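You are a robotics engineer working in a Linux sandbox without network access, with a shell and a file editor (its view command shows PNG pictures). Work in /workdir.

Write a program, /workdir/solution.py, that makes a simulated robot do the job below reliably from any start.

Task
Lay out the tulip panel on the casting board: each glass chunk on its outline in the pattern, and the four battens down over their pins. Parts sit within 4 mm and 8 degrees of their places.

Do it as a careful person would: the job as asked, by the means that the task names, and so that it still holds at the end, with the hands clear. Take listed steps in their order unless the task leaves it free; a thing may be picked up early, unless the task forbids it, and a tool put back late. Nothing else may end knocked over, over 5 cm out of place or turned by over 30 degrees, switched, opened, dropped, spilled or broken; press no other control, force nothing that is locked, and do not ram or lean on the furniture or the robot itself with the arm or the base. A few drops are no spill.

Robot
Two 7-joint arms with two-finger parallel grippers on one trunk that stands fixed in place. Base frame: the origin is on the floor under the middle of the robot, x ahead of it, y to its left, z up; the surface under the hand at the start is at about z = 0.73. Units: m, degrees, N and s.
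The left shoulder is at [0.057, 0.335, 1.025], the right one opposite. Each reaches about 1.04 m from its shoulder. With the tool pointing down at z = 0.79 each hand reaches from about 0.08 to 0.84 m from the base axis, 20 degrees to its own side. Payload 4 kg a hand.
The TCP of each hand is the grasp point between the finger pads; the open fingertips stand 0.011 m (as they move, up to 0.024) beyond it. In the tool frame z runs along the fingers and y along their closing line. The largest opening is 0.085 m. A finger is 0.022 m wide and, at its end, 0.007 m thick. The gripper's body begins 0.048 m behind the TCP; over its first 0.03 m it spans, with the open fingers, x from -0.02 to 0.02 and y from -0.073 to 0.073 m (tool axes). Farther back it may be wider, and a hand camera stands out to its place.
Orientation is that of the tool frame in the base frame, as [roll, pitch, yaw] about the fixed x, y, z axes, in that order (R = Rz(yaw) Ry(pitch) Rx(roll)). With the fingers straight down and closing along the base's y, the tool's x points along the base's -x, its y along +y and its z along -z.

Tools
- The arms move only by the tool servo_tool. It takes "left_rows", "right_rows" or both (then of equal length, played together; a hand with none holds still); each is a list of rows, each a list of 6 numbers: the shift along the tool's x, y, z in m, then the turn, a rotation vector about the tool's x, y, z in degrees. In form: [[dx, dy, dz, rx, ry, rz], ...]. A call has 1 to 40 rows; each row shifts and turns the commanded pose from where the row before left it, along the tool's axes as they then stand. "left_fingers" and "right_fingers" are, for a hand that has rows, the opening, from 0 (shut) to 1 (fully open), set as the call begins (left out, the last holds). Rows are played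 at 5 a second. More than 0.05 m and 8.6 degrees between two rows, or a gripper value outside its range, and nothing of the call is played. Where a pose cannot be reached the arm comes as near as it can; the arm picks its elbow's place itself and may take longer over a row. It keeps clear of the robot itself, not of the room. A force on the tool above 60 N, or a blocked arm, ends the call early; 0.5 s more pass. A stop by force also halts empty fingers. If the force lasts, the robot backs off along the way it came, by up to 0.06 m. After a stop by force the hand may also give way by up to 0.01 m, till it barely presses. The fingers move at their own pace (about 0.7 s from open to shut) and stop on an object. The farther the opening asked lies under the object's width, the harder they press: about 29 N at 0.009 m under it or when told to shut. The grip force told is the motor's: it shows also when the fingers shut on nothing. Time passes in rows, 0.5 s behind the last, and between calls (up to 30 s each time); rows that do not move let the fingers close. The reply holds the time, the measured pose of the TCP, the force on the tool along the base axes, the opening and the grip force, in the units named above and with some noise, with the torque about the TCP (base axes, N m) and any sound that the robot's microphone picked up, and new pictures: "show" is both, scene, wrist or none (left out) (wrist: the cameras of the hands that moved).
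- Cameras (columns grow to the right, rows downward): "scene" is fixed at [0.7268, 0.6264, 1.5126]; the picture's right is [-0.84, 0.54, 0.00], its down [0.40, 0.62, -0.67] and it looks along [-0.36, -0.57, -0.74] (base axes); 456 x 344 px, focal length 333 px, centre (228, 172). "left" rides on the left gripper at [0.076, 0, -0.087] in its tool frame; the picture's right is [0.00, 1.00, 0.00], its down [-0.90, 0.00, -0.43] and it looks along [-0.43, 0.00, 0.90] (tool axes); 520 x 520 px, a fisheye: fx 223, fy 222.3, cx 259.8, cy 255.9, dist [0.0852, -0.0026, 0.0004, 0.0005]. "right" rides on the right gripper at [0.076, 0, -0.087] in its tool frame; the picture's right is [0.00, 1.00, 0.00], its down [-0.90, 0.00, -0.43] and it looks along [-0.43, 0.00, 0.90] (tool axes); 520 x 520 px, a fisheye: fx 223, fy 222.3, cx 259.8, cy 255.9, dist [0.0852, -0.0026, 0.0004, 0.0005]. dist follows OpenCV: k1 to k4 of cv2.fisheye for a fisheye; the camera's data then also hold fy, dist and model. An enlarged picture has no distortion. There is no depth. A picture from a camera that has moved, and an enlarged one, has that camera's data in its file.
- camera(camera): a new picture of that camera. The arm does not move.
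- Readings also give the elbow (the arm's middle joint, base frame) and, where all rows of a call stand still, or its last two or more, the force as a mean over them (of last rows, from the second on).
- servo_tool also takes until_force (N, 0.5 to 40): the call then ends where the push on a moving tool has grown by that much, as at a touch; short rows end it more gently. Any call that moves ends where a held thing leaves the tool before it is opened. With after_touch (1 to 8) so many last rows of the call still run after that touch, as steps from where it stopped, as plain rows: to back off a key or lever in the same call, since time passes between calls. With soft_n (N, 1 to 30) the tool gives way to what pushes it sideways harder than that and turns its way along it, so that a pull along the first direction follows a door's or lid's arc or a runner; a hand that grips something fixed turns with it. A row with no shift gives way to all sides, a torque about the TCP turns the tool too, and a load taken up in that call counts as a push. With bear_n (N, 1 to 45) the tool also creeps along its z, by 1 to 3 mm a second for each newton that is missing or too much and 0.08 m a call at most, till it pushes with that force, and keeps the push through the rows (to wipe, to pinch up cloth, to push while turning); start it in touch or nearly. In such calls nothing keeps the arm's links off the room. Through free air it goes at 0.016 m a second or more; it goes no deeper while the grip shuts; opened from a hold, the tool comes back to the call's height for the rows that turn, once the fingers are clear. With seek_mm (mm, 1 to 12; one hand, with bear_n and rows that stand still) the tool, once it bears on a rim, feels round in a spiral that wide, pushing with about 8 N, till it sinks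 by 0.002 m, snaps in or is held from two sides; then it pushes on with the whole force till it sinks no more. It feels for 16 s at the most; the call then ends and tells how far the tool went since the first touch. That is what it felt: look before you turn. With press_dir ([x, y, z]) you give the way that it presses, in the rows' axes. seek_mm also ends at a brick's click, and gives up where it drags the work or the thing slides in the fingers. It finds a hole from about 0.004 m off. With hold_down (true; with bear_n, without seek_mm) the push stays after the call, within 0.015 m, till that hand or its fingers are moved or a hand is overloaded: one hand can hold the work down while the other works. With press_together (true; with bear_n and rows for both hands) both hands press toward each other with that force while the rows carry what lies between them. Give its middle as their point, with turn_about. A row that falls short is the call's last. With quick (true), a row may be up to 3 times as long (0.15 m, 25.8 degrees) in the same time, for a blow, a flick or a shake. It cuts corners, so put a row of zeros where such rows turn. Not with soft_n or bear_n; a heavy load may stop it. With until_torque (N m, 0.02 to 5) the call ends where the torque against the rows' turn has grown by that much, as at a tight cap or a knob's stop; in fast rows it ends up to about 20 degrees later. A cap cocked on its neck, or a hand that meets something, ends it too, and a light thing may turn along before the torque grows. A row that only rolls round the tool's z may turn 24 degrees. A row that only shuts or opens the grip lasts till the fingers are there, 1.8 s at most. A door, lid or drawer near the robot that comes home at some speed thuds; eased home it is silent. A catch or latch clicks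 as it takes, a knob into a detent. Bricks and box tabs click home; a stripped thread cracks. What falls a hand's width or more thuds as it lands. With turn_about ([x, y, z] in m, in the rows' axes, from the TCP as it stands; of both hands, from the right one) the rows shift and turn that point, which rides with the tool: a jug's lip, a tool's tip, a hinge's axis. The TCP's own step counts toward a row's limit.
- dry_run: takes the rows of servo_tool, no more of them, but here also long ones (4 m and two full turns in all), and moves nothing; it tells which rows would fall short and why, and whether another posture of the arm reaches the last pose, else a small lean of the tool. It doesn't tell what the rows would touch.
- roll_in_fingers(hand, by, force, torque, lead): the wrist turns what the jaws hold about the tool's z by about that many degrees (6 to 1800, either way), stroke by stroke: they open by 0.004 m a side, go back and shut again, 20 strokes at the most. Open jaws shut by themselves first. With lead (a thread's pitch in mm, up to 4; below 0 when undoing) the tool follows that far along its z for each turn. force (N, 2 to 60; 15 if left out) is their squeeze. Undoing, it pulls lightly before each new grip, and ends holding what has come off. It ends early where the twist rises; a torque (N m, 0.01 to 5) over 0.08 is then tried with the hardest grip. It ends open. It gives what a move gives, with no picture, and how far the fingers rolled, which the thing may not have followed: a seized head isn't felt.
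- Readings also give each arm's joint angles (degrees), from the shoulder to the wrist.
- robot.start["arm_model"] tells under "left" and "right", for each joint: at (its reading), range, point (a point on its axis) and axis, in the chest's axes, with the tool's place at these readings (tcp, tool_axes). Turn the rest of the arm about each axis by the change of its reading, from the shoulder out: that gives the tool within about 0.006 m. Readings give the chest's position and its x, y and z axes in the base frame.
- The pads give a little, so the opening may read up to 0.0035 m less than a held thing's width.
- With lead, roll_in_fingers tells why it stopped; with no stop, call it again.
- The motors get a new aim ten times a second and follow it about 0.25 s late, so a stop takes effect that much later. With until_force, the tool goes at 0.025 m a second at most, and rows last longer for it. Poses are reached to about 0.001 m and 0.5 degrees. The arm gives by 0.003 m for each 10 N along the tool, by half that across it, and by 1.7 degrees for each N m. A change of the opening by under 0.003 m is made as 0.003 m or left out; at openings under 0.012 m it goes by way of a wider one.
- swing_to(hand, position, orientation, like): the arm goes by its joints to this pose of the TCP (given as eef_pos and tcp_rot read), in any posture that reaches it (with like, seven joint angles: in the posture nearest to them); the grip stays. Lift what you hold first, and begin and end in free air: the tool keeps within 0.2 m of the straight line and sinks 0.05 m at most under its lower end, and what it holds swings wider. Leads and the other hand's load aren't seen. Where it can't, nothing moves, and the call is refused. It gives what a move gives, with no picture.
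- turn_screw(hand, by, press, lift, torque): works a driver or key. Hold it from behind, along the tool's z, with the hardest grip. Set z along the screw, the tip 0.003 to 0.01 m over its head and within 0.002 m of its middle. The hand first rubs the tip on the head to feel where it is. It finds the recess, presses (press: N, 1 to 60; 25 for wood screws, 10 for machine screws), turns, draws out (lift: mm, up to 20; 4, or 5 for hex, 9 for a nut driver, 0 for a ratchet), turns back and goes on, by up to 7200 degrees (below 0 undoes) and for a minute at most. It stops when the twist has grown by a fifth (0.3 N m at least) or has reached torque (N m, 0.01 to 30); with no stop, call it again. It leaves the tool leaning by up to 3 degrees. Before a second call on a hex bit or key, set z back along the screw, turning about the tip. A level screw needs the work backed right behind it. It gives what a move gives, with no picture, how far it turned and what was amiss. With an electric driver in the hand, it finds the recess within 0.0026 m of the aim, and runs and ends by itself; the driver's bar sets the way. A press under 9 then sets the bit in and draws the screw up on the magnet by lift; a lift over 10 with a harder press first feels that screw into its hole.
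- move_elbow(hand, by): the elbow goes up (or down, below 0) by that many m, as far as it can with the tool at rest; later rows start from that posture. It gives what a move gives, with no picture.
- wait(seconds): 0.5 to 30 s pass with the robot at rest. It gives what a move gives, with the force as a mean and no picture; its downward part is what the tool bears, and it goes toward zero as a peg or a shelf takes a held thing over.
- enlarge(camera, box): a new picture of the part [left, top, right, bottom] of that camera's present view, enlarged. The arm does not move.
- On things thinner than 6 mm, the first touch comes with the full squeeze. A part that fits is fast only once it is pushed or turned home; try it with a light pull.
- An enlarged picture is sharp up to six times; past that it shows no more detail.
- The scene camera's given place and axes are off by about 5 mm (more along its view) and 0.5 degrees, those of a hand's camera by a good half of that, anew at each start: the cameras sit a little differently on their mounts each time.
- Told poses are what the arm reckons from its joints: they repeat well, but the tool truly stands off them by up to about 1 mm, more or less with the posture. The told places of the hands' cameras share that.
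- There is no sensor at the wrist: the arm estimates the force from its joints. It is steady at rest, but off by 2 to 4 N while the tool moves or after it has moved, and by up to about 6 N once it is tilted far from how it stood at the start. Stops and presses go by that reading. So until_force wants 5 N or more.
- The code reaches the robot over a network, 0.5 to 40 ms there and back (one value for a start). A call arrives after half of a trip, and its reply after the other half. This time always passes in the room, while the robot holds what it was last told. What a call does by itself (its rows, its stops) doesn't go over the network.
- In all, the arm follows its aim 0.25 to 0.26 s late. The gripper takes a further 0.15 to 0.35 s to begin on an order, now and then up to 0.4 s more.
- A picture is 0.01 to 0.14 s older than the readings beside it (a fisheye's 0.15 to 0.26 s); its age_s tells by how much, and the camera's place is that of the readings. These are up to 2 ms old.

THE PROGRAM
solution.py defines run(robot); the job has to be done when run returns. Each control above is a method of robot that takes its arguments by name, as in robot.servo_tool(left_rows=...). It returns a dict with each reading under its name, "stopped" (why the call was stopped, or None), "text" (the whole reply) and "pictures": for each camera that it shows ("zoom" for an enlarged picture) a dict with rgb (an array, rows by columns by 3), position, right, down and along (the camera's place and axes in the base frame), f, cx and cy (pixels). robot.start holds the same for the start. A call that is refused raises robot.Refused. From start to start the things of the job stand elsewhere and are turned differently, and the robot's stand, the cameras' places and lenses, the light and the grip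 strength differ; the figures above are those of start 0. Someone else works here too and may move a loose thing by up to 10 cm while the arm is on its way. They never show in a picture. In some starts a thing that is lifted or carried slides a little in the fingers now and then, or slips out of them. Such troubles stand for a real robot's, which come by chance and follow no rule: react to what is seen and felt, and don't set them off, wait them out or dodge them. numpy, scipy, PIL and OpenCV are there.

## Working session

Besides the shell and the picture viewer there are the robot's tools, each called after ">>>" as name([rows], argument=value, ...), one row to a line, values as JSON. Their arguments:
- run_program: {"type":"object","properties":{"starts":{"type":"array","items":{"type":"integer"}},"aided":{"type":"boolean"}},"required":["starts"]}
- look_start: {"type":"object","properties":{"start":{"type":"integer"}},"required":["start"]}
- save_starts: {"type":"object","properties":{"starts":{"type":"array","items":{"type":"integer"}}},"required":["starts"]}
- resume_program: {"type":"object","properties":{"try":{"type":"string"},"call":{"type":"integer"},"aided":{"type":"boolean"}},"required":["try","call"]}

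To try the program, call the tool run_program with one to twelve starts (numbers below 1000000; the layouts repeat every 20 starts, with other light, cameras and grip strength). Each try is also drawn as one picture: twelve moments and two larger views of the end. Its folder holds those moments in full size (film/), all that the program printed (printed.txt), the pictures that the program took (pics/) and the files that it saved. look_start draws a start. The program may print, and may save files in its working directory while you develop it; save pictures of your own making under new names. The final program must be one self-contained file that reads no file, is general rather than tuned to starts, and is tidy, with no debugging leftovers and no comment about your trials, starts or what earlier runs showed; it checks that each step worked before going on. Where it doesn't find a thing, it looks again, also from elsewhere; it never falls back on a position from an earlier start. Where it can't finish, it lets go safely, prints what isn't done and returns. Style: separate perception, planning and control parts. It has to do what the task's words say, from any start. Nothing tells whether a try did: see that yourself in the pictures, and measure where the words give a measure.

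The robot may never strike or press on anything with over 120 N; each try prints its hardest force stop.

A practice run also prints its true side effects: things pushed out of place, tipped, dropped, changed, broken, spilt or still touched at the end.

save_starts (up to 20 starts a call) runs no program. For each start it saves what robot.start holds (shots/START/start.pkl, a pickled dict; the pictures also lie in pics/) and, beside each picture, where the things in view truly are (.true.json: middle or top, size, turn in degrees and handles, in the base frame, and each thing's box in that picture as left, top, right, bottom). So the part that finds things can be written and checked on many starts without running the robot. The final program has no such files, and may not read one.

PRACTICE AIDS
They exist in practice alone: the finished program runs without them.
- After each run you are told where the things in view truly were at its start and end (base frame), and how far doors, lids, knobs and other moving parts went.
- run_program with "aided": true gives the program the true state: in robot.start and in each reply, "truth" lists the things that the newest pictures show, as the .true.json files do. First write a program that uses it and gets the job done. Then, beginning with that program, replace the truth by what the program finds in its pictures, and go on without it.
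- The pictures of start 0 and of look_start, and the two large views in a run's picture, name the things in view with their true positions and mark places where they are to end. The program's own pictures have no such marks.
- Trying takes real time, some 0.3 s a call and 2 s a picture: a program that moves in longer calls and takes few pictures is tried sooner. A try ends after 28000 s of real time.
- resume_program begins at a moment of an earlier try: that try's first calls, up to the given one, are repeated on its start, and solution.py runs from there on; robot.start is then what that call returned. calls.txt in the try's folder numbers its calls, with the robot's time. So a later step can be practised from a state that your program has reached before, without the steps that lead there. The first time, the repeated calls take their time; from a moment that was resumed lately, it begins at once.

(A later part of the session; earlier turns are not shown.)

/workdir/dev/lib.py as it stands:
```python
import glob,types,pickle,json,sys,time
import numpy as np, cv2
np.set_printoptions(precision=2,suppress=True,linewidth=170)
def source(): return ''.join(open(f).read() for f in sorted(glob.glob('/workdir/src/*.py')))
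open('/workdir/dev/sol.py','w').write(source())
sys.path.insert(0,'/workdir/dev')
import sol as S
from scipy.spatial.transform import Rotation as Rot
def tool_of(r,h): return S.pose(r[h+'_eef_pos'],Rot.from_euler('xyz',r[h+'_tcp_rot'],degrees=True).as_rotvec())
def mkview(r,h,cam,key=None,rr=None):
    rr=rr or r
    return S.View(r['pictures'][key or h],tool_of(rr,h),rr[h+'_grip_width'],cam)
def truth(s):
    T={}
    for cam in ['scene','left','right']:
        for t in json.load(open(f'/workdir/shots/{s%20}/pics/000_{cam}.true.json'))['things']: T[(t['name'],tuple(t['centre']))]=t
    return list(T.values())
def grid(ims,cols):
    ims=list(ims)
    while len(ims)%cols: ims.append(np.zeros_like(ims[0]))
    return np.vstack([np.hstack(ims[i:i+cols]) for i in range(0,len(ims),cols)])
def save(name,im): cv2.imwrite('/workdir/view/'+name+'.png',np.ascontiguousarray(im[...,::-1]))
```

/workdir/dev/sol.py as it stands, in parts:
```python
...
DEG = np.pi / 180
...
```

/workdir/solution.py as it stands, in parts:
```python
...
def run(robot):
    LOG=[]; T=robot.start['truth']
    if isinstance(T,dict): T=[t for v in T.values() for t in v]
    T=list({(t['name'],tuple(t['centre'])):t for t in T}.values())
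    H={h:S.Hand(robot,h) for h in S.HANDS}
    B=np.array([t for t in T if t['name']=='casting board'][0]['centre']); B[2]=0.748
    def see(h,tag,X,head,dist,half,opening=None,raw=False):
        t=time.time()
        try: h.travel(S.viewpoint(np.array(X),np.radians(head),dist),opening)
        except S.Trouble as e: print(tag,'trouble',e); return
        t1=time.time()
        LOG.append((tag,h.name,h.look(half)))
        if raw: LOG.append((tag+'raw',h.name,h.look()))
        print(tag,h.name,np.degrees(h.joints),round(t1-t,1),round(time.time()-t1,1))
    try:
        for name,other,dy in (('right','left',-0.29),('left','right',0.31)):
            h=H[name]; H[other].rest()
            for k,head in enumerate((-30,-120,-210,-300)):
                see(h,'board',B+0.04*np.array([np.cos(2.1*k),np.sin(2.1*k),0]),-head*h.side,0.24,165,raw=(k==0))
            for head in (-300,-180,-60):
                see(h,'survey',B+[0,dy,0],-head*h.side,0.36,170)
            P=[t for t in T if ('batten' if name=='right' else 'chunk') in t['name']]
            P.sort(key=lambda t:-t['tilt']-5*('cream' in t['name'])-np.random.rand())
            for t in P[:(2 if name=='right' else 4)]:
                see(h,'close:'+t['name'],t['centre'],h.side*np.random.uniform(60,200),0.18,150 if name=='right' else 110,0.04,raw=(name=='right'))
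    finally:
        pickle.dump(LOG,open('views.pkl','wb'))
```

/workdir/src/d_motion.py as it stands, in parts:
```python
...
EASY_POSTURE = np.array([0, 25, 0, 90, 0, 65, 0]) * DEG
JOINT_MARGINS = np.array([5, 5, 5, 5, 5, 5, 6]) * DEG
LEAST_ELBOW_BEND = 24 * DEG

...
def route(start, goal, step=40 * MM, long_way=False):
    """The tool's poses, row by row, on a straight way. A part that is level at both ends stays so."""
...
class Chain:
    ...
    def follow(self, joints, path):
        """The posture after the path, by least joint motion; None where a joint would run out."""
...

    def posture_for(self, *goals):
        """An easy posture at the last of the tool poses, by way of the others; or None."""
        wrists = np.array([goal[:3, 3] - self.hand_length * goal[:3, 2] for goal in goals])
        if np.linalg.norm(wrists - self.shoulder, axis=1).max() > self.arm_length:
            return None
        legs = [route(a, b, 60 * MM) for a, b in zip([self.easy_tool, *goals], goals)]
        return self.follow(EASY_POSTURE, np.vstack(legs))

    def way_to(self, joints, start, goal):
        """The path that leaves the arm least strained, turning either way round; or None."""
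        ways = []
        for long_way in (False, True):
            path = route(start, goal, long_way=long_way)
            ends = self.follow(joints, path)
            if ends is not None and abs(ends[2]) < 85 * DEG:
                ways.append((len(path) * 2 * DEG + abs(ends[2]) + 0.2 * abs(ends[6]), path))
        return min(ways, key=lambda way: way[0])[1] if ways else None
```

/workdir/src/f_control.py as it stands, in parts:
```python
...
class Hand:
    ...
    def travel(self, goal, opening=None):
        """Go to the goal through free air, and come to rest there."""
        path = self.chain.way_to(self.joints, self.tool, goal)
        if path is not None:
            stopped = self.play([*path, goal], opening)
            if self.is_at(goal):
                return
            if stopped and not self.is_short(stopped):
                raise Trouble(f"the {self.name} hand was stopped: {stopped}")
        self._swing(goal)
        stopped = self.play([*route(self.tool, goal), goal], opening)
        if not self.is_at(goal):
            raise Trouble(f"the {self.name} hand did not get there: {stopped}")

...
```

```bash
cd /workdir; python - <<'E'
s=open('src/d_motion.py').read()
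a=s.index("    def posture_for(")
s=s[:a]+'''    def way_to(self, joints, start, goal):
        """The path that strains the arm least, turning either way round, and the posture after it."""
        best = (np.inf, None, None)
        for long_way in (False, True):
            path = route(start, goal, long_way=long_way)
            ends = self.follow(joints, path) if len(path) * 2 * DEG < best[0] else None
            if ends is not None and abs(ends[2]) < MOST_ELBOW_SWING:
                strain = len(path) * 2 * DEG + abs(ends[2]) + 0.2 * abs(ends[6])
                best = min(best, (strain, path, ends), key=lambda way: way[0])
        return best[1:]

    def may_reach(self, tools):
        """A quick test of the wrist's distance alone."""
        wrists = tools[..., :3, 3] - self.hand_length * tools[..., :3, 2]
        distance = np.linalg.norm(wrists - self.shoulder, axis=-1)
        return (distance > 0.3 * self.arm_length) & (distance < 0.98 * self.arm_length)

    def posture_for(self, *goals):
        """An easy posture at the last of the tool poses, by way of the others; or None."""
        joints = EASY_POSTURE if self.may_reach(np.array(goals)).all() else None
        for start, goal in zip([self.easy_tool, *goals], goals):
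            if joints is not None:
                joints = self.way_to(joints, start, goal)[1]
        return joints
'''
s=s.replace("LEAST_ELBOW_BEND = 24 * DEG","LEAST_ELBOW_BEND, MOST_ELBOW_SWING = 22 * DEG, 85 * DEG")
open('src/d_motion.py','w').write(s)
s=open('src/f_control.py').read()
s=s.replace("path = self.chain.way_to(self.joints, self.tool, goal)","path, _ = self.chain.way_to(self.joints, self.tool, goal)")
open('src/f_control.py','w').write(s)
E
python dev/lib.py; grep -h -o "stopped[^']*" runs/*/printed.txt | sort | uniq -c | head; grep -h RESYNC -A3 runs/*/printed.txt | cut -c1-400 | head -30; grep -h '##' runs/007_start0/printed.txt
```

```text
      2 stopped
      2 stopped in row 10 (right hand): the force on the tool changed by as much as was asked; the commanded pose now lies on the row
      2 stopped in row 12 (right hand): the force on the tool changed by as much as was asked; the commanded pose now lies on the row
      2 stopped in row 16 (right hand): the force on the tool changed by as much as was asked; the commanded pose now lies on the row
      2 stopped in row 17 (right hand): the force on the tool changed by as much as was asked; the commanded pose now lies on the row
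      2 stopped in row 27 (right hand): the force on the tool changed by as much as was asked; the commanded pose now lies on the row
      2 stopped in row 29 (right hand): the force on the tool changed by as much as was asked; the commanded pose now lies on the row
RESYNC time: 65.2
left_eef_pos: [0.4277, -0.0608, 0.8961]
left_tcp_rot: [179.9, -9.8, 90.6]
left_ft_force: [1.6, -1.0, 0.0]
--
RESYNC time: 66.0
left_eef_pos: [0.4268, -0.0604, 0.8965]
left_tcp_rot: [179.8, -9.8, 90.6]
left_ft_force: [1.9, -1.3, 0.3]
--
RESYNC time: 66.8
left_eef_pos: [0.4255, -0.0609, 0.8964]
left_tcp_rot: [179.8, -9.8, 90.1]
left_ft_force: [2.2, -0.9, 0.0]
--
RESYNC time: 67.5
left_eef_pos: [0.4248, -0.0604, 0.8954]
left_tcp_rot: [179.4, -9.5, 89.7]
left_ft_force: [1.3, -0.9, 0.3]
--
RESYNC time: 7.5
left_eef_pos: [0.4125, 0.2026, 1.0793]
left_tcp_rot: [179.9, 0.1, 179.9]
left_ft_force: [0.1, 0.2, -0.1]
--
RESYNC time: 12.9
left_eef_pos: [0.4125, 0.2025, 1.0793]
left_tcp_rot: [179.9, 0.1, 179.9]
left_ft_force: [0.8, 0.3, 0.4]
--
## board [0.5241, -0.0762, 0.7717] [-0.1, 0.2, 3.4] stopped in row 10 (right hand): the force on the tool changed by as much as was asked; the commanded pose now lies on the row's line, as far along as the tool got
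## table [0.6086, -0.0818, 0.7539] [-1.8, 0.2, 3.1] stopped in row 12 (right hand): the force on the tool changed by as much as was asked; the commanded pose now lies on the row's line, as far along as the tool got
## gap1.5 [0.5686, -0.0795, 0.766] [0.0, -0.1, 2.2] stopped in row 16 (right hand): the force on the tool changed by as much as was asked; the commanded pose now lies on the row's line, as far along as the tool got
## gap3.5 [0.5713, -0.0786, 0.764] [0.6, 0.3, 2.6] stopped in row 17 (right hand): the force on the tool changed by as much as was asked; the commanded pose now lies on the row's line, as far along as the tool got
## gap5.5 [0.5725, -0.08, 0.7538] [1.6, -0.1, 3.9] stopped in row 27 (right hand): the force on the tool changed by as much as was asked; the commanded pose now lies on the row's line, as far along as the tool got
## gap7.5 [0.5735, -0.0791, 0.7538] [-0.3, 0.3, 2.8] stopped in row 29 (right hand): the force on the tool changed by as much as was asked; the commanded pose now lies on the row's line, as far along as the tool got
```

>>> run_program(starts=[0,3], aided=true)

```text
start 0: the program ran to its end; ended at 89 s after 52 calls; force stops 0; side effects: none; picture: runs/008_start0/film.png
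truly, at the start (base frame, m): casting board middle [0.429, -0.07, 0.747], turned -94.0 degrees; long batten middle [0.427, -0.271, 0.752], turned 178.0 degrees; long batten middle [0.424, -0.371, 0.752], turned 178.0 degrees; short batten middle [0.425, -0.321, 0.752], turned 178.0 degrees; short batten middle [0.436, -0.44, 0.752], turned -3.0 degrees; red glass chunk middle [0.317, 0.274, 0.751], turned 83.0 degrees; pink glass chunk middle [0.587, 0.384, 0.746], turned -127.0 degrees; orange glass chunk middle [0.318, 0.145, 0.751], turned -79.0 degrees; cream glass chunk middle [0.317, 0.21, 0.751], turned -96.0 degrees; green glass chunk middle [0.416, 0.28, 0.751], turned 37.0 degrees; teal glass chunk middle [0.527, 0.245, 0.751], turned -34.0 degrees; yellow glass chunk middle [0.446, 0.195, 0.751], turned -83.0 degrees; blue glass chunk middle [0.528, 0.148, 0.751], turned -98.0 degrees; brown glass chunk middle [0.389, 0.174, 0.751], turned 90.0 degrees; purple glass chunk middle [0.321, 0.39, 0.748], turned -116.0 degrees; felt board middle [0.422, 0.243, 0.735], turned -89.0 degrees
truly, at the end (base frame, m): casting board middle [0.429, -0.07, 0.747], turned -94.0 degrees; long batten middle [0.427, -0.271, 0.752], turned 178.0 degrees; long batten middle [0.424, -0.371, 0.752], turned 178.0 degrees; short batten middle [0.425, -0.321, 0.752], turned 178.0 degrees; short batten middle [0.436, -0.44, 0.752], turned -3.0 degrees; red glass chunk middle [0.317, 0.274, 0.751], turned 83.0 degrees; pink glass chunk middle [0.587, 0.384, 0.746], turned -127.0 degrees; orange glass chunk middle [0.318, 0.145, 0.751], turned -79.0 degrees; cream glass chunk middle [0.317, 0.21, 0.751], turned -96.0 degrees; green glass chunk middle [0.416, 0.28, 0.751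], turned 37.0 degrees; teal glass chunk middle [0.527, 0.245, 0.751], turned -34.0 degrees; yellow glass chunk middle [0.446, 0.195, 0.751], turned -83.0 degrees; blue glass chunk middle [0.528, 0.148, 0.751], turned -98.0 degrees; brown glass chunk middle [0.389, 0.174, 0.751], turned 90.0 degrees; purple glass chunk middle [0.321, 0.39, 0.748], turned -116.0 degrees; felt board middle [0.422, 0.243, 0.735], turned -89.0 degrees
board right [ 20.8  34.5 -22.2  95.1  15.3  53.4 101.2] 1.1 2.4
board right [42.5 33.5  2.  93.4 -1.3 53.4 20.1] 2.6 1.5
board right [ 47.9  28.8  26.8 105.4 -17.   49.4 -42.6] 2.2 1.2
board right [  62.2   38.1   49.4   99.   -32.8   58.8 -121.3] 1.9 1.3
survey right [ 35.1  13.4  63.7 110.4 -13.6  64.  -86.1] 1.5 1.1
survey right [ 16.4  23.5  29.6  90.8 -12.1  69.2  15.6] 2.3 1.7
survey right [ 11.8   7.1   5.9 110.9  -0.8  61.8 114.3] 2.3 1.2
close:short batten right [ -8.3  29.5  10.9 115.   -8.8  36.4 139.7] 1.2 2.6
close:long batten right [ 28.2  34.2  49.1 120.1 -38.6  42.8  28.1] 2.9 2.3
board left [ 29.   48.3 -35.6  73.6  28.1  66.9  83.7] 10.5 2.1
board left [ 39.1  40.1 -13.6  82.1  10.1  59.2   5.1] 2.9 1.4
board left [ 53.4  42.6   9.6  75.6  -7.4  62.3 -72.8] 1.9 1.2
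board left [  61.6   43.    32.4   80.8  -24.    63.1 -145.5] 2.3 1.3
survey left [  42.6    7.8   44.5  111.8   -6.1   62.7 -115.7] 1.6 1.2
survey left [24.2 23.7 19.1 89.1 -8.1 68.9 -3.7] 2.1 1.3
survey left [ 18.7  11.9  -8.5 104.9   2.3  63.4  92.2] 2.3 1.1
close:pink glass chunk left [ -5.7  43.2   0.5  86.6  -0.9  50.2 121.7] 1.5 1.2
close:purple glass chunk left [ -2.5  19.6  12.6 137.4 -10.2  23.4  91.8] 1.2 1.0
close:cream glass chunk left [ 29.7  20.6   6.1 133.5  -5.5  26.4  76.4] 1.1 1.0
close:red glass chunk left [ 28.7  19.2  20.9 137.7 -16.3  25.1  44.9] 1.3 1.2

start 3: the program ran to its end; ended at 71 s after 47 calls; force stops 0; side effects: none; picture: runs/008_start3/film.png
truly, at the start (base frame, m): casting board middle [0.408, 0.029, 0.747], turned -177.0 degrees; long batten middle [0.423, -0.171, 0.752], turned 171.0 degrees; long batten middle [0.407, -0.269, 0.752], turned 171.0 degrees; short batten middle [0.415, -0.22, 0.752], turned 171.0 degrees; short batten middle [0.399, -0.319, 0.752], turned 171.0 degrees; red glass chunk middle [0.278, 0.378, 0.751], turned 82.0 degrees; pink glass chunk middle [0.475, 0.511, 0.743], turned 173.0 degrees; orange glass chunk middle [0.287, 0.253, 0.751], turned 125.0 degrees; cream glass chunk middle [0.278, 0.313, 0.751], turned -97.0 degrees; green glass chunk middle [0.374, 0.438, 0.751], turned 17.0 degrees; teal glass chunk middle [0.488, 0.345, 0.751], turned -35.0 degrees; yellow glass chunk middle [0.398, 0.354, 0.751], turned 17.0 degrees; blue glass chunk middle [0.488, 0.249, 0.751], turned -99.0 degrees; brown glass chunk middle [0.402, 0.273, 0.751], turned -121.0 degrees; purple glass chunk middle [0.281, 0.474, 0.751], turned -55.0 degrees; felt board middle [0.383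, 0.345, 0.735], turned -90.0 degrees
truly, at the end (base frame, m): casting board middle [0.408, 0.029, 0.747], turned -177.0 degrees; long batten middle [0.423, -0.171, 0.752], turned 171.0 degrees; long batten middle [0.407, -0.269, 0.752], turned 171.0 degrees; short batten middle [0.415, -0.22, 0.752], turned 171.0 degrees; short batten middle [0.399, -0.319, 0.752], turned 171.0 degrees; red glass chunk middle [0.278, 0.378, 0.751], turned 82.0 degrees; pink glass chunk middle [0.475, 0.511, 0.743], turned 173.0 degrees; orange glass chunk middle [0.287, 0.253, 0.751], turned 125.0 degrees; cream glass chunk middle [0.278, 0.313, 0.751], turned -97.0 degrees; green glass chunk middle [0.374, 0.438, 0.751], turned 17.0 degrees; teal glass chunk middle [0.488, 0.345, 0.751], turned -35.0 degrees; yellow glass chunk middle [0.398, 0.354, 0.751], turned 17.0 degrees; blue glass chunk middle [0.488, 0.249, 0.751], turned -99.0 degrees; brown glass chunk middle [0.402, 0.273, 0.751], turned -121.0 degrees; purple glass chunk middle [0.281, 0.474, 0.751], turned -55.0 degrees; felt board middle [0.383, 0.345, 0.735], turned -90.0 degrees
board right [ 49.7  37.7   6.8  85.5  -4.8  57.  108.5] 1.3 3.0
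board right [ 66.6  41.6  28.5  81.5 -21.2  62.3  25.5] 1.7 1.6
board right [ 74.3  40.3  53.7  97.9 -36.7  60.9 -38.3] 2.5 1.2
board right [  79.6   53.4   72.3   90.6  -51.9   75.5 -119.9] 2.0 1.3
survey right [  19.6    4.1   21.4  114.4   -1.8   61.9 -117.5] 4.0 1.4
survey right [10.9 19.7  1.9 93.6 -0.2 66.4 -8.7] 3.0 1.3
survey right [  3.9   9.2 -22.8 109.2   4.   62.2  91.7] 2.2 1.4
close:long batten right [  3.5  26.8  -8.2 121.2   6.2  32.8  58.3] 1.4 2.5
close:short batten right [ 11.1  28.2  -8.8 117.7   8.3  34.6  54.3] 1.0 2.0
board left [ 20.9  37.5 -31.5  92.9  22.2  56.   90.5] 6.9 2.2
board left [ 34.4  30.   -8.3 100.5   5.5  49.7  14.5] 1.8 1.2
board left [ 53.1  33.2  16.5  95.1 -11.1  53.3 -62.5] 2.0 1.4
board left [  62.4   35.4   40.1   98.5  -26.6   55.8 -132.1] 2.7 1.2
survey left [ 35.7   6.8  55.7 113.7  -6.   62.7 -97.6] 2.3 1.5
survey left [ 18.8  20.4  28.1  95.1 -10.5  67.2  11.8] 3.2 1.4
survey left [ 16.6   4.7   6.3 113.5  -0.5  61.6 110.1] 2.4 1.3
close:pink glass chunk left [ -2.1  39.1  33.1 103.8 -28.9  46.   53. ] 2.3 1.1
close:cream glass chunk trouble the left hand can't reach that far
close:blue glass chunk left [ 19.7  33.8  12.5 106.8 -10.2  40.3  78.9] 1.6 1.3
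close:green glass chunk left [ -7.7  24.5  14.3 125.7 -11.1  31.2 101. ] 1.2 1.1
```

```bash
cd /workdir; python - <<'E'
s=open('solution.py').read()
s=s.replace("print(tag,h.name,np.degrees(h.joints),round(t1-t,1),round(time.time()-t1,1))","pass").replace("print(tag,'trouble',e); ","")
s=s.replace("pickle.dump(LOG,open('views.pkl','wb'))","pickle.dump(LOG,open('views.pkl','wb')); pickle.dump(T,open('truth.pkl','wb'))")
open('solution.py','w').write(s)
import sys; sys.path.insert(0,'dev')
from lib import *
for k in (0,3): pickle.dump(truth(k),open(f'runs/008_start{k}/truth.pkl','wb'))
L=pickle.load(open('runs/008_start3/views.pkl','rb'))
print([t for t,h,v in L])
save('a',grid([v.rgb for t,h,v in L if t in('survey',) or t.startswith('close') and h=='left'],3))
E
```

```text
['board', 'boardraw', 'board', 'board', 'board', 'survey', 'survey', 'survey', 'close:long batten', 'close:long battenraw', 'close:short batten', 'close:short battenraw', 'board', 'boardraw', 'board', 'board', 'board', 'survey', 'survey', 'survey', 'close:pink glass chunk', 'close:blue glass chunk', 'close:green glass chunk']
```

>>> run_program(starts=[22,24,25,30,31,33,35,37], aided=true)

```text
start 22: the program ran to its end; ended at 86 s after 49 calls; force stops 0; side effects: none; picture: runs/009_start22/film.png
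truly, at the start (base frame, m): casting board middle [0.494, -0.063, 0.747], turned -84.0 degrees; long batten middle [0.514, -0.271, 0.752], turned -179.0 degrees; long batten middle [0.516, -0.371, 0.752], turned -179.0 degrees; short batten middle [0.515, -0.321, 0.752], turned -179.0 degrees; short batten middle [0.539, -0.456, 0.75], turned -162.0 degrees; red glass chunk middle [0.356, 0.282, 0.751], turned 83.0 degrees; pink glass chunk middle [0.59, 0.385, 0.751], turned 75.0 degrees; orange glass chunk middle [0.376, 0.148, 0.751], turned 111.0 degrees; cream glass chunk middle [0.357, 0.217, 0.751], turned -96.0 degrees; green glass chunk middle [0.445, 0.345, 0.751], turned -82.0 degrees; teal glass chunk middle [0.556, 0.272, 0.751], turned 132.0 degrees; yellow glass chunk middle [0.47, 0.206, 0.751], turned 178.0 degrees; blue glass chunk middle [0.554, 0.146, 0.751], turned -163.0 degrees; brown glass chunk middle [0.464, 0.155, 0.751], turned -173.0 degrees; purple glass chunk middle [0.361, 0.381, 0.751], turned -79.0 degrees; felt board middle [0.462, 0.251, 0.735], turned -89.0 degrees
truly, at the end (base frame, m): casting board middle [0.494, -0.063, 0.747], turned -84.0 degrees; long batten middle [0.514, -0.271, 0.752], turned -179.0 degrees; long batten middle [0.516, -0.371, 0.752], turned -179.0 degrees; short batten middle [0.515, -0.321, 0.752], turned -179.0 degrees; short batten middle [0.539, -0.456, 0.75], turned -162.0 degrees; red glass chunk middle [0.356, 0.282, 0.751], turned 83.0 degrees; pink glass chunk middle [0.59, 0.385, 0.751], turned 75.0 degrees; orange glass chunk middle [0.376, 0.148, 0.751], turned 111.0 degrees; cream glass chunk middle [0.357, 0.217, 0.751], turned -96.0 degrees; green glass chunk middle [0.445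, 0.345, 0.751], turned -82.0 degrees; teal glass chunk middle [0.556, 0.272, 0.751], turned 132.0 degrees; yellow glass chunk middle [0.47, 0.206, 0.751], turned 178.0 degrees; blue glass chunk middle [0.554, 0.146, 0.751], turned -163.0 degrees; brown glass chunk middle [0.464, 0.155, 0.751], turned -173.0 degrees; purple glass chunk middle [0.361, 0.381, 0.751], turned -79.0 degrees; felt board middle [0.462, 0.251, 0.735], turned -89.0 degrees

start 24: the program ran to its end; ended at 86 s after 49 calls; force stops 0; side effects: none; picture: runs/009_start24/film.png
truly, at the start (base frame, m): casting board middle [0.451, -0.12, 0.747], turned -95.0 degrees; long batten middle [0.487, -0.318, 0.752], turned -179.0 degrees; long batten middle [0.503, -0.444, 0.752], turned -180.0 degrees; short batten middle [0.489, -0.368, 0.752], turned -179.0 degrees; short batten middle [0.442, -0.522, 0.74], turned 10.0 degrees; red glass chunk middle [0.378, 0.228, 0.751], turned 82.0 degrees; pink glass chunk middle [0.651, 0.285, 0.749], turned -141.0 degrees; orange glass chunk middle [0.377, 0.078, 0.751], turned 104.0 degrees; cream glass chunk middle [0.378, 0.163, 0.751], turned -97.0 degrees; green glass chunk middle [0.541, 0.322, 0.751], turned -48.0 degrees; teal glass chunk middle [0.566, 0.176, 0.751], turned 178.0 degrees; yellow glass chunk middle [0.483, 0.195, 0.751], turned -78.0 degrees; blue glass chunk middle [0.588, 0.099, 0.751], turned -99.0 degrees; brown glass chunk middle [0.471, 0.117, 0.751], turned 43.0 degrees; purple glass chunk middle [0.326, 0.315, 0.751], turned 47.0 degrees; felt board middle [0.483, 0.195, 0.735], turned -90.0 degrees
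truly, at the end (base frame, m): casting board middle [0.451, -0.12, 0.747], turned -95.0 degrees; long batten middle [0.487, -0.318, 0.752], turned -179.0 degrees; long batten middle [0.503, -0.444, 0.752], turned -180.0 degrees; short batten middle [0.489, -0.368, 0.752], turned -179.0 degrees; short batten middle [0.442, -0.522, 0.74], turned 10.0 degrees; red glass chunk middle [0.378, 0.228, 0.751], turned 82.0 degrees; pink glass chunk middle [0.651, 0.285, 0.749], turned -141.0 degrees; orange glass chunk middle [0.377, 0.078, 0.751], turned 104.0 degrees; cream glass chunk middle [0.378, 0.163, 0.751], turned -97.0 degrees; green glass chunk middle [0.541, 0.322, 0.751], turned -48.0 degrees; teal glass chunk middle [0.566, 0.176, 0.751], turned 178.0 degrees; yellow glass chunk middle [0.483, 0.195, 0.751], turned -78.0 degrees; blue glass chunk middle [0.588, 0.099, 0.751], turned -99.0 degrees; brown glass chunk middle [0.471, 0.117, 0.751], turned 43.0 degrees; purple glass chunk middle [0.326, 0.315, 0.751], turned 47.0 degrees; felt board middle [0.483, 0.195, 0.735], turned -90.0 degrees

start 25: the program ran to its end; ended at 92 s after 52 calls; force stops 0; side effects: none; picture: runs/009_start25/film.png
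truly, at the start (base frame, m): casting board middle [0.425, -0.089, 0.747], turned -172.0 degrees; long batten middle [0.433, -0.27, 0.752], turned -180.0 degrees; long batten middle [0.433, -0.37, 0.752], turned -180.0 degrees; short batten middle [0.433, -0.32, 0.752], turned -180.0 degrees; short batten middle [0.506, -0.458, 0.749], turned 16.0 degrees; red glass chunk middle [0.33, 0.264, 0.751], turned -61.0 degrees; pink glass chunk middle [0.548, 0.371, 0.751], turned -109.0 degrees; orange glass chunk middle [0.399, 0.089, 0.741], turned -92.0 degrees; cream glass chunk middle [0.36, 0.204, 0.751], turned -81.0 degrees; green glass chunk middle [0.388, 0.336, 0.751], turned 178.0 degrees; teal glass chunk middle [0.51, 0.229, 0.751], turned -28.0 degrees; yellow glass chunk middle [0.433, 0.245, 0.751], turned -78.0 degrees; blue glass chunk middle [0.538, 0.149, 0.751], turned -99.0 degrees; brown glass chunk middle [0.433, 0.149, 0.751], turned -174.0 degrees; purple glass chunk middle [0.303, 0.399, 0.744], turned 174.0 degrees; felt board middle [0.433, 0.245, 0.735], turned -90.0 degrees
truly, at the end (base frame, m): casting board middle [0.425, -0.089, 0.747], turned -172.0 degrees; long batten middle [0.433, -0.27, 0.752], turned -180.0 degrees; long batten middle [0.433, -0.37, 0.752], turned -180.0 degrees; short batten middle [0.433, -0.32, 0.752], turned -180.0 degrees; short batten middle [0.506, -0.458, 0.749], turned 16.0 degrees; red glass chunk middle [0.33, 0.264, 0.751], turned -61.0 degrees; pink glass chunk middle [0.548, 0.371, 0.751], turned -109.0 degrees; orange glass chunk middle [0.399, 0.089, 0.741], turned -92.0 degrees; cream glass chunk middle [0.36, 0.204, 0.751], turned -81.0 degrees; green glass chunk middle [0.388, 0.336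, 0.751], turned 178.0 degrees; teal glass chunk middle [0.51, 0.229, 0.751], turned -28.0 degrees; yellow glass chunk middle [0.433, 0.245, 0.751], turned -78.0 degrees; blue glass chunk middle [0.538, 0.149, 0.751], turned -99.0 degrees; brown glass chunk middle [0.433, 0.149, 0.751], turned -174.0 degrees; purple glass chunk middle [0.303, 0.399, 0.744], turned 174.0 degrees; felt board middle [0.433, 0.245, 0.735], turned -90.0 degrees

start 30: the program ran to its end; ended at 89 s after 50 calls; force stops 0; side effects: none; picture: runs/009_start30/film.png
truly, at the start (base frame, m): casting board middle [0.447, -0.169, 0.747], turned 12.0 degrees; long batten middle [0.447, -0.374, 0.752], turned 177.0 degrees; long batten middle [0.471, -0.483, 0.752], turned -179.0 degrees; short batten middle [0.444, -0.424, 0.752], turned 177.0 degrees; short batten middle [0.501, -0.567, 0.749], turned -166.0 degrees; red glass chunk middle [0.315, 0.175, 0.751], turned 83.0 degrees; pink glass chunk middle [0.587, 0.279, 0.746], turned -34.0 degrees; orange glass chunk middle [0.317, 0.046, 0.751], turned -79.0 degrees; cream glass chunk middle [0.316, 0.11, 0.751], turned -96.0 degrees; green glass chunk middle [0.483, 0.288, 0.749], turned 156.0 degrees; teal glass chunk middle [0.525, 0.146, 0.751], turned -34.0 degrees; yellow glass chunk middle [0.439, 0.145, 0.751], turned -146.0 degrees; blue glass chunk middle [0.527, 0.049, 0.751], turned -98.0 degrees; brown glass chunk middle [0.422, 0.047, 0.751], turned -173.0 degrees; purple glass chunk middle [0.287, 0.291, 0.747], turned -69.0 degrees; felt board middle [0.42, 0.144, 0.735], turned -89.0 degrees
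truly, at the end (base frame, m): casting board middle [0.447, -0.169, 0.747], turned 12.0 degrees; long batten middle [0.447, -0.374, 0.752], turned 177.0 degrees; long batten middle [0.471, -0.483, 0.752], turned -179.0 degrees; short batten middle [0.444, -0.424, 0.752], turned 177.0 degrees; short batten middle [0.501, -0.567, 0.749], turned -166.0 degrees; red glass chunk middle [0.315, 0.175, 0.751], turned 83.0 degrees; pink glass chunk middle [0.587, 0.279, 0.746], turned -34.0 degrees; orange glass chunk middle [0.317, 0.046, 0.751], turned -79.0 degrees; cream glass chunk middle [0.316, 0.11, 0.751], turned -96.0 degrees; green glass chunk middle [0.483, 0.288, 0.749], turned 156.0 degrees; teal glass chunk middle [0.525, 0.146, 0.751], turned -34.0 degrees; yellow glass chunk middle [0.439, 0.145, 0.751], turned -146.0 degrees; blue glass chunk middle [0.527, 0.049, 0.751], turned -98.0 degrees; brown glass chunk middle [0.422, 0.047, 0.751], turned -173.0 degrees; purple glass chunk middle [0.287, 0.291, 0.747], turned -69.0 degrees; felt board middle [0.42, 0.144, 0.735], turned -89.0 degrees

start 31: the program ran to its end; ended at 84 s after 47 calls; force stops 0; side effects: none; picture: runs/009_start31/film.png
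truly, at the start (base frame, m): casting board middle [0.356, -0.017, 0.747], turned 95.0 degrees; long batten middle [0.374, -0.224, 0.752], turned -176.0 degrees; long batten middle [0.381, -0.324, 0.752], turned -176.0 degrees; short batten middle [0.378, -0.274, 0.752], turned -176.0 degrees; short batten middle [0.442, -0.412, 0.749], turned 166.0 degrees; red glass chunk middle [0.271, 0.323, 0.751], turned 84.0 degrees; pink glass chunk middle [0.464, 0.401, 0.751], turned -114.0 degrees; orange glass chunk middle [0.276, 0.194, 0.751], turned -78.0 degrees; cream glass chunk middle [0.273, 0.259, 0.751], turned -95.0 degrees; green glass chunk middle [0.373, 0.391, 0.751], turned -156.0 degrees; teal glass chunk middle [0.482, 0.299, 0.751], turned -33.0 degrees; yellow glass chunk middle [0.353, 0.314, 0.751], turned -138.0 degrees; blue glass chunk middle [0.486, 0.202, 0.751], turned -97.0 degrees; brown glass chunk middle [0.37, 0.205, 0.751], turned -27.0 degrees; purple glass chunk middle [0.269, 0.388, 0.751], turned 7.0 degrees; felt board middle [0.377, 0.295, 0.735], turned -88.0 degrees
truly, at the end (base frame, m): casting board middle [0.356, -0.017, 0.747], turned 95.0 degrees; long batten middle [0.374, -0.224, 0.752], turned -176.0 degrees; long batten middle [0.381, -0.324, 0.752], turned -176.0 degrees; short batten middle [0.378, -0.274, 0.752], turned -176.0 degrees; short batten middle [0.442, -0.412, 0.749], turned 166.0 degrees; red glass chunk middle [0.271, 0.323, 0.751], turned 84.0 degrees; pink glass chunk middle [0.464, 0.401, 0.751], turned -114.0 degrees; orange glass chunk middle [0.276, 0.194, 0.751], turned -78.0 degrees; cream glass chunk middle [0.273, 0.259, 0.751], turned -95.0 degrees; green glass chunk middle [0.373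, 0.391, 0.751], turned -156.0 degrees; teal glass chunk middle [0.482, 0.299, 0.751], turned -33.0 degrees; yellow glass chunk middle [0.353, 0.314, 0.751], turned -138.0 degrees; blue glass chunk middle [0.486, 0.202, 0.751], turned -97.0 degrees; brown glass chunk middle [0.37, 0.205, 0.751], turned -27.0 degrees; purple glass chunk middle [0.269, 0.388, 0.751], turned 7.0 degrees; felt board middle [0.377, 0.295, 0.735], turned -88.0 degrees

start 33: the program ran to its end; ended at 86 s after 47 calls; force stops 0; side effects: none; picture: runs/009_start33/film.png
truly, at the start (base frame, m): casting board middle [0.554, -0.124, 0.747], turned 8.0 degrees; long batten middle [0.541, -0.309, 0.752], turned 178.0 degrees; long batten middle [0.538, -0.409, 0.752], turned 178.0 degrees; short batten middle [0.539, -0.359, 0.752], turned 178.0 degrees; short batten middle [0.617, -0.51, 0.74], turned -171.0 degrees; red glass chunk middle [0.452, 0.224, 0.751], turned -2.0 degrees; pink glass chunk middle [0.697, 0.301, 0.749], turned 125.0 degrees; orange glass chunk middle [0.412, 0.094, 0.751], turned 177.0 degrees; cream glass chunk middle [0.46, 0.154, 0.751], turned -91.0 degrees; green glass chunk middle [0.575, 0.321, 0.751], turned -8.0 degrees; teal glass chunk middle [0.638, 0.195, 0.751], turned -35.0 degrees; yellow glass chunk middle [0.522, 0.203, 0.751], turned 83.0 degrees; blue glass chunk middle [0.554, 0.045, 0.741], turned 102.0 degrees; brown glass chunk middle [0.533, 0.099, 0.751], turned -174.0 degrees; purple glass chunk middle [0.363, 0.292, 0.746], turned 77.0 degrees; felt board middle [0.533, 0.195, 0.735], turned -90.0 degrees
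truly, at the end (base frame, m): casting board middle [0.554, -0.124, 0.747], turned 8.0 degrees; long batten middle [0.541, -0.309, 0.752], turned 178.0 degrees; long batten middle [0.538, -0.409, 0.752], turned 178.0 degrees; short batten middle [0.539, -0.359, 0.752], turned 178.0 degrees; short batten middle [0.617, -0.51, 0.74], turned -171.0 degrees; red glass chunk middle [0.452, 0.224, 0.751], turned -2.0 degrees; pink glass chunk middle [0.697, 0.301, 0.749], turned 125.0 degrees; orange glass chunk middle [0.412, 0.094, 0.751], turned 177.0 degrees; cream glass chunk middle [0.46, 0.154, 0.751], turned -91.0 degrees; green glass chunk middle [0.575, 0.321, 0.751], turned -8.0 degrees; teal glass chunk middle [0.638, 0.195, 0.751], turned -35.0 degrees; yellow glass chunk middle [0.522, 0.203, 0.751], turned 83.0 degrees; blue glass chunk middle [0.554, 0.045, 0.741], turned 102.0 degrees; brown glass chunk middle [0.533, 0.099, 0.751], turned -174.0 degrees; purple glass chunk middle [0.363, 0.292, 0.746], turned 77.0 degrees; felt board middle [0.533, 0.195, 0.735], turned -90.0 degrees

start 35: the program ran to its end; ended at 71 s after 47 calls; force stops 0; side effects: none; picture: runs/009_start35/film.png
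truly, at the start (base frame, m): casting board middle [0.476, -0.096, 0.747], turned 174.0 degrees; long batten middle [0.483, -0.27, 0.752], turned -180.0 degrees; long batten middle [0.483, -0.37, 0.752], turned -180.0 degrees; short batten middle [0.483, -0.32, 0.752], turned -180.0 degrees; short batten middle [0.503, -0.453, 0.75], turned -8.0 degrees; red glass chunk middle [0.378, 0.278, 0.751], turned 82.0 degrees; pink glass chunk middle [0.608, 0.385, 0.748], turned -132.0 degrees; orange glass chunk middle [0.378, 0.148, 0.751], turned -80.0 degrees; cream glass chunk middle [0.378, 0.213, 0.751], turned -97.0 degrees; green glass chunk middle [0.483, 0.342, 0.751], turned -158.0 degrees; teal glass chunk middle [0.587, 0.284, 0.751], turned 110.0 degrees; yellow glass chunk middle [0.491, 0.207, 0.751], turned -148.0 degrees; blue glass chunk middle [0.588, 0.149, 0.751], turned -99.0 degrees; brown glass chunk middle [0.472, 0.077, 0.741], turned 162.0 degrees; purple glass chunk middle [0.378, 0.342, 0.751], turned 5.0 degrees; felt board middle [0.483, 0.245, 0.735], turned -90.0 degrees
truly, at the end (base frame, m): casting board middle [0.476, -0.096, 0.747], turned 174.0 degrees; long batten middle [0.483, -0.27, 0.752], turned -180.0 degrees; long batten middle [0.483, -0.37, 0.752], turned -180.0 degrees; short batten middle [0.483, -0.32, 0.752], turned -180.0 degrees; short batten middle [0.503, -0.453, 0.75], turned -8.0 degrees; red glass chunk middle [0.378, 0.278, 0.751], turned 82.0 degrees; pink glass chunk middle [0.608, 0.385, 0.748], turned -132.0 degrees; orange glass chunk middle [0.378, 0.148, 0.751], turned -80.0 degrees; cream glass chunk middle [0.378, 0.213, 0.751], turned -97.0 degrees; green glass chunk middle [0.483, 0.342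, 0.751], turned -158.0 degrees; teal glass chunk middle [0.587, 0.284, 0.751], turned 110.0 degrees; yellow glass chunk middle [0.491, 0.207, 0.751], turned -148.0 degrees; blue glass chunk middle [0.588, 0.149, 0.751], turned -99.0 degrees; brown glass chunk middle [0.472, 0.077, 0.741], turned 162.0 degrees; purple glass chunk middle [0.378, 0.342, 0.751], turned 5.0 degrees; felt board middle [0.483, 0.245, 0.735], turned -90.0 degrees

start 37: the program ran to its end; ended at 83 s after 49 calls; force stops 0; side effects: none; picture: runs/009_start37/film.png
truly, at the start (base frame, m): casting board middle [0.426, -0.169, 0.747], turned -91.0 degrees; long batten middle [0.482, -0.371, 0.752], turned -180.0 degrees; long batten middle [0.482, -0.471, 0.752], turned -180.0 degrees; short batten middle [0.395, -0.411, 0.752], turned 0.0 degrees; short batten middle [0.483, -0.561, 0.75], turned 31.0 degrees; red glass chunk middle [0.328, 0.178, 0.751], turned 82.0 degrees; pink glass chunk middle [0.552, 0.259, 0.751], turned 133.0 degrees; orange glass chunk middle [0.316, 0.035, 0.751], turned -23.0 degrees; cream glass chunk middle [0.338, 0.108, 0.751], turned -96.0 degrees; green glass chunk middle [0.433, 0.242, 0.751], turned -158.0 degrees; teal glass chunk middle [0.538, 0.145, 0.751], turned -35.0 degrees; yellow glass chunk middle [0.424, 0.163, 0.751], turned 21.0 degrees; blue glass chunk middle [0.538, 0.049, 0.751], turned -99.0 degrees; brown glass chunk middle [0.433, 0.049, 0.751], turned -174.0 degrees; purple glass chunk middle [0.312, 0.281, 0.75], turned 44.0 degrees; felt board middle [0.433, 0.145, 0.735], turned -90.0 degrees
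truly, at the end (base frame, m): casting board middle [0.426, -0.169, 0.747], turned -91.0 degrees; long batten middle [0.482, -0.371, 0.752], turned -180.0 degrees; long batten middle [0.482, -0.471, 0.752], turned -180.0 degrees; short batten middle [0.395, -0.411, 0.752], turned 0.0 degrees; short batten middle [0.483, -0.561, 0.75], turned 31.0 degrees; red glass chunk middle [0.328, 0.178, 0.751], turned 82.0 degrees; orange glass chunk middle [0.316, 0.035, 0.751], turned -23.0 degrees; cream glass chunk middle [0.338, 0.108, 0.751], turned -96.0 degrees; green glass chunk middle [0.433, 0.242, 0.751], turned -158.0 degrees; yellow glass chunk middle [0.424, 0.163, 0.751], turned 21.0 degrees; blue glass chunk middle [0.538, 0.049, 0.751], turned -99.0 degrees; brown glass chunk middle [0.433, 0.049, 0.751], turned -174.0 degrees; purple glass chunk middle [0.312, 0.281, 0.75], turned 44.0 degrees; felt board middle [0.433, 0.145, 0.735], turned -90.0 degrees; batten board middle [0.482, -0.446, 0.735], turned -90.0 degrees
```

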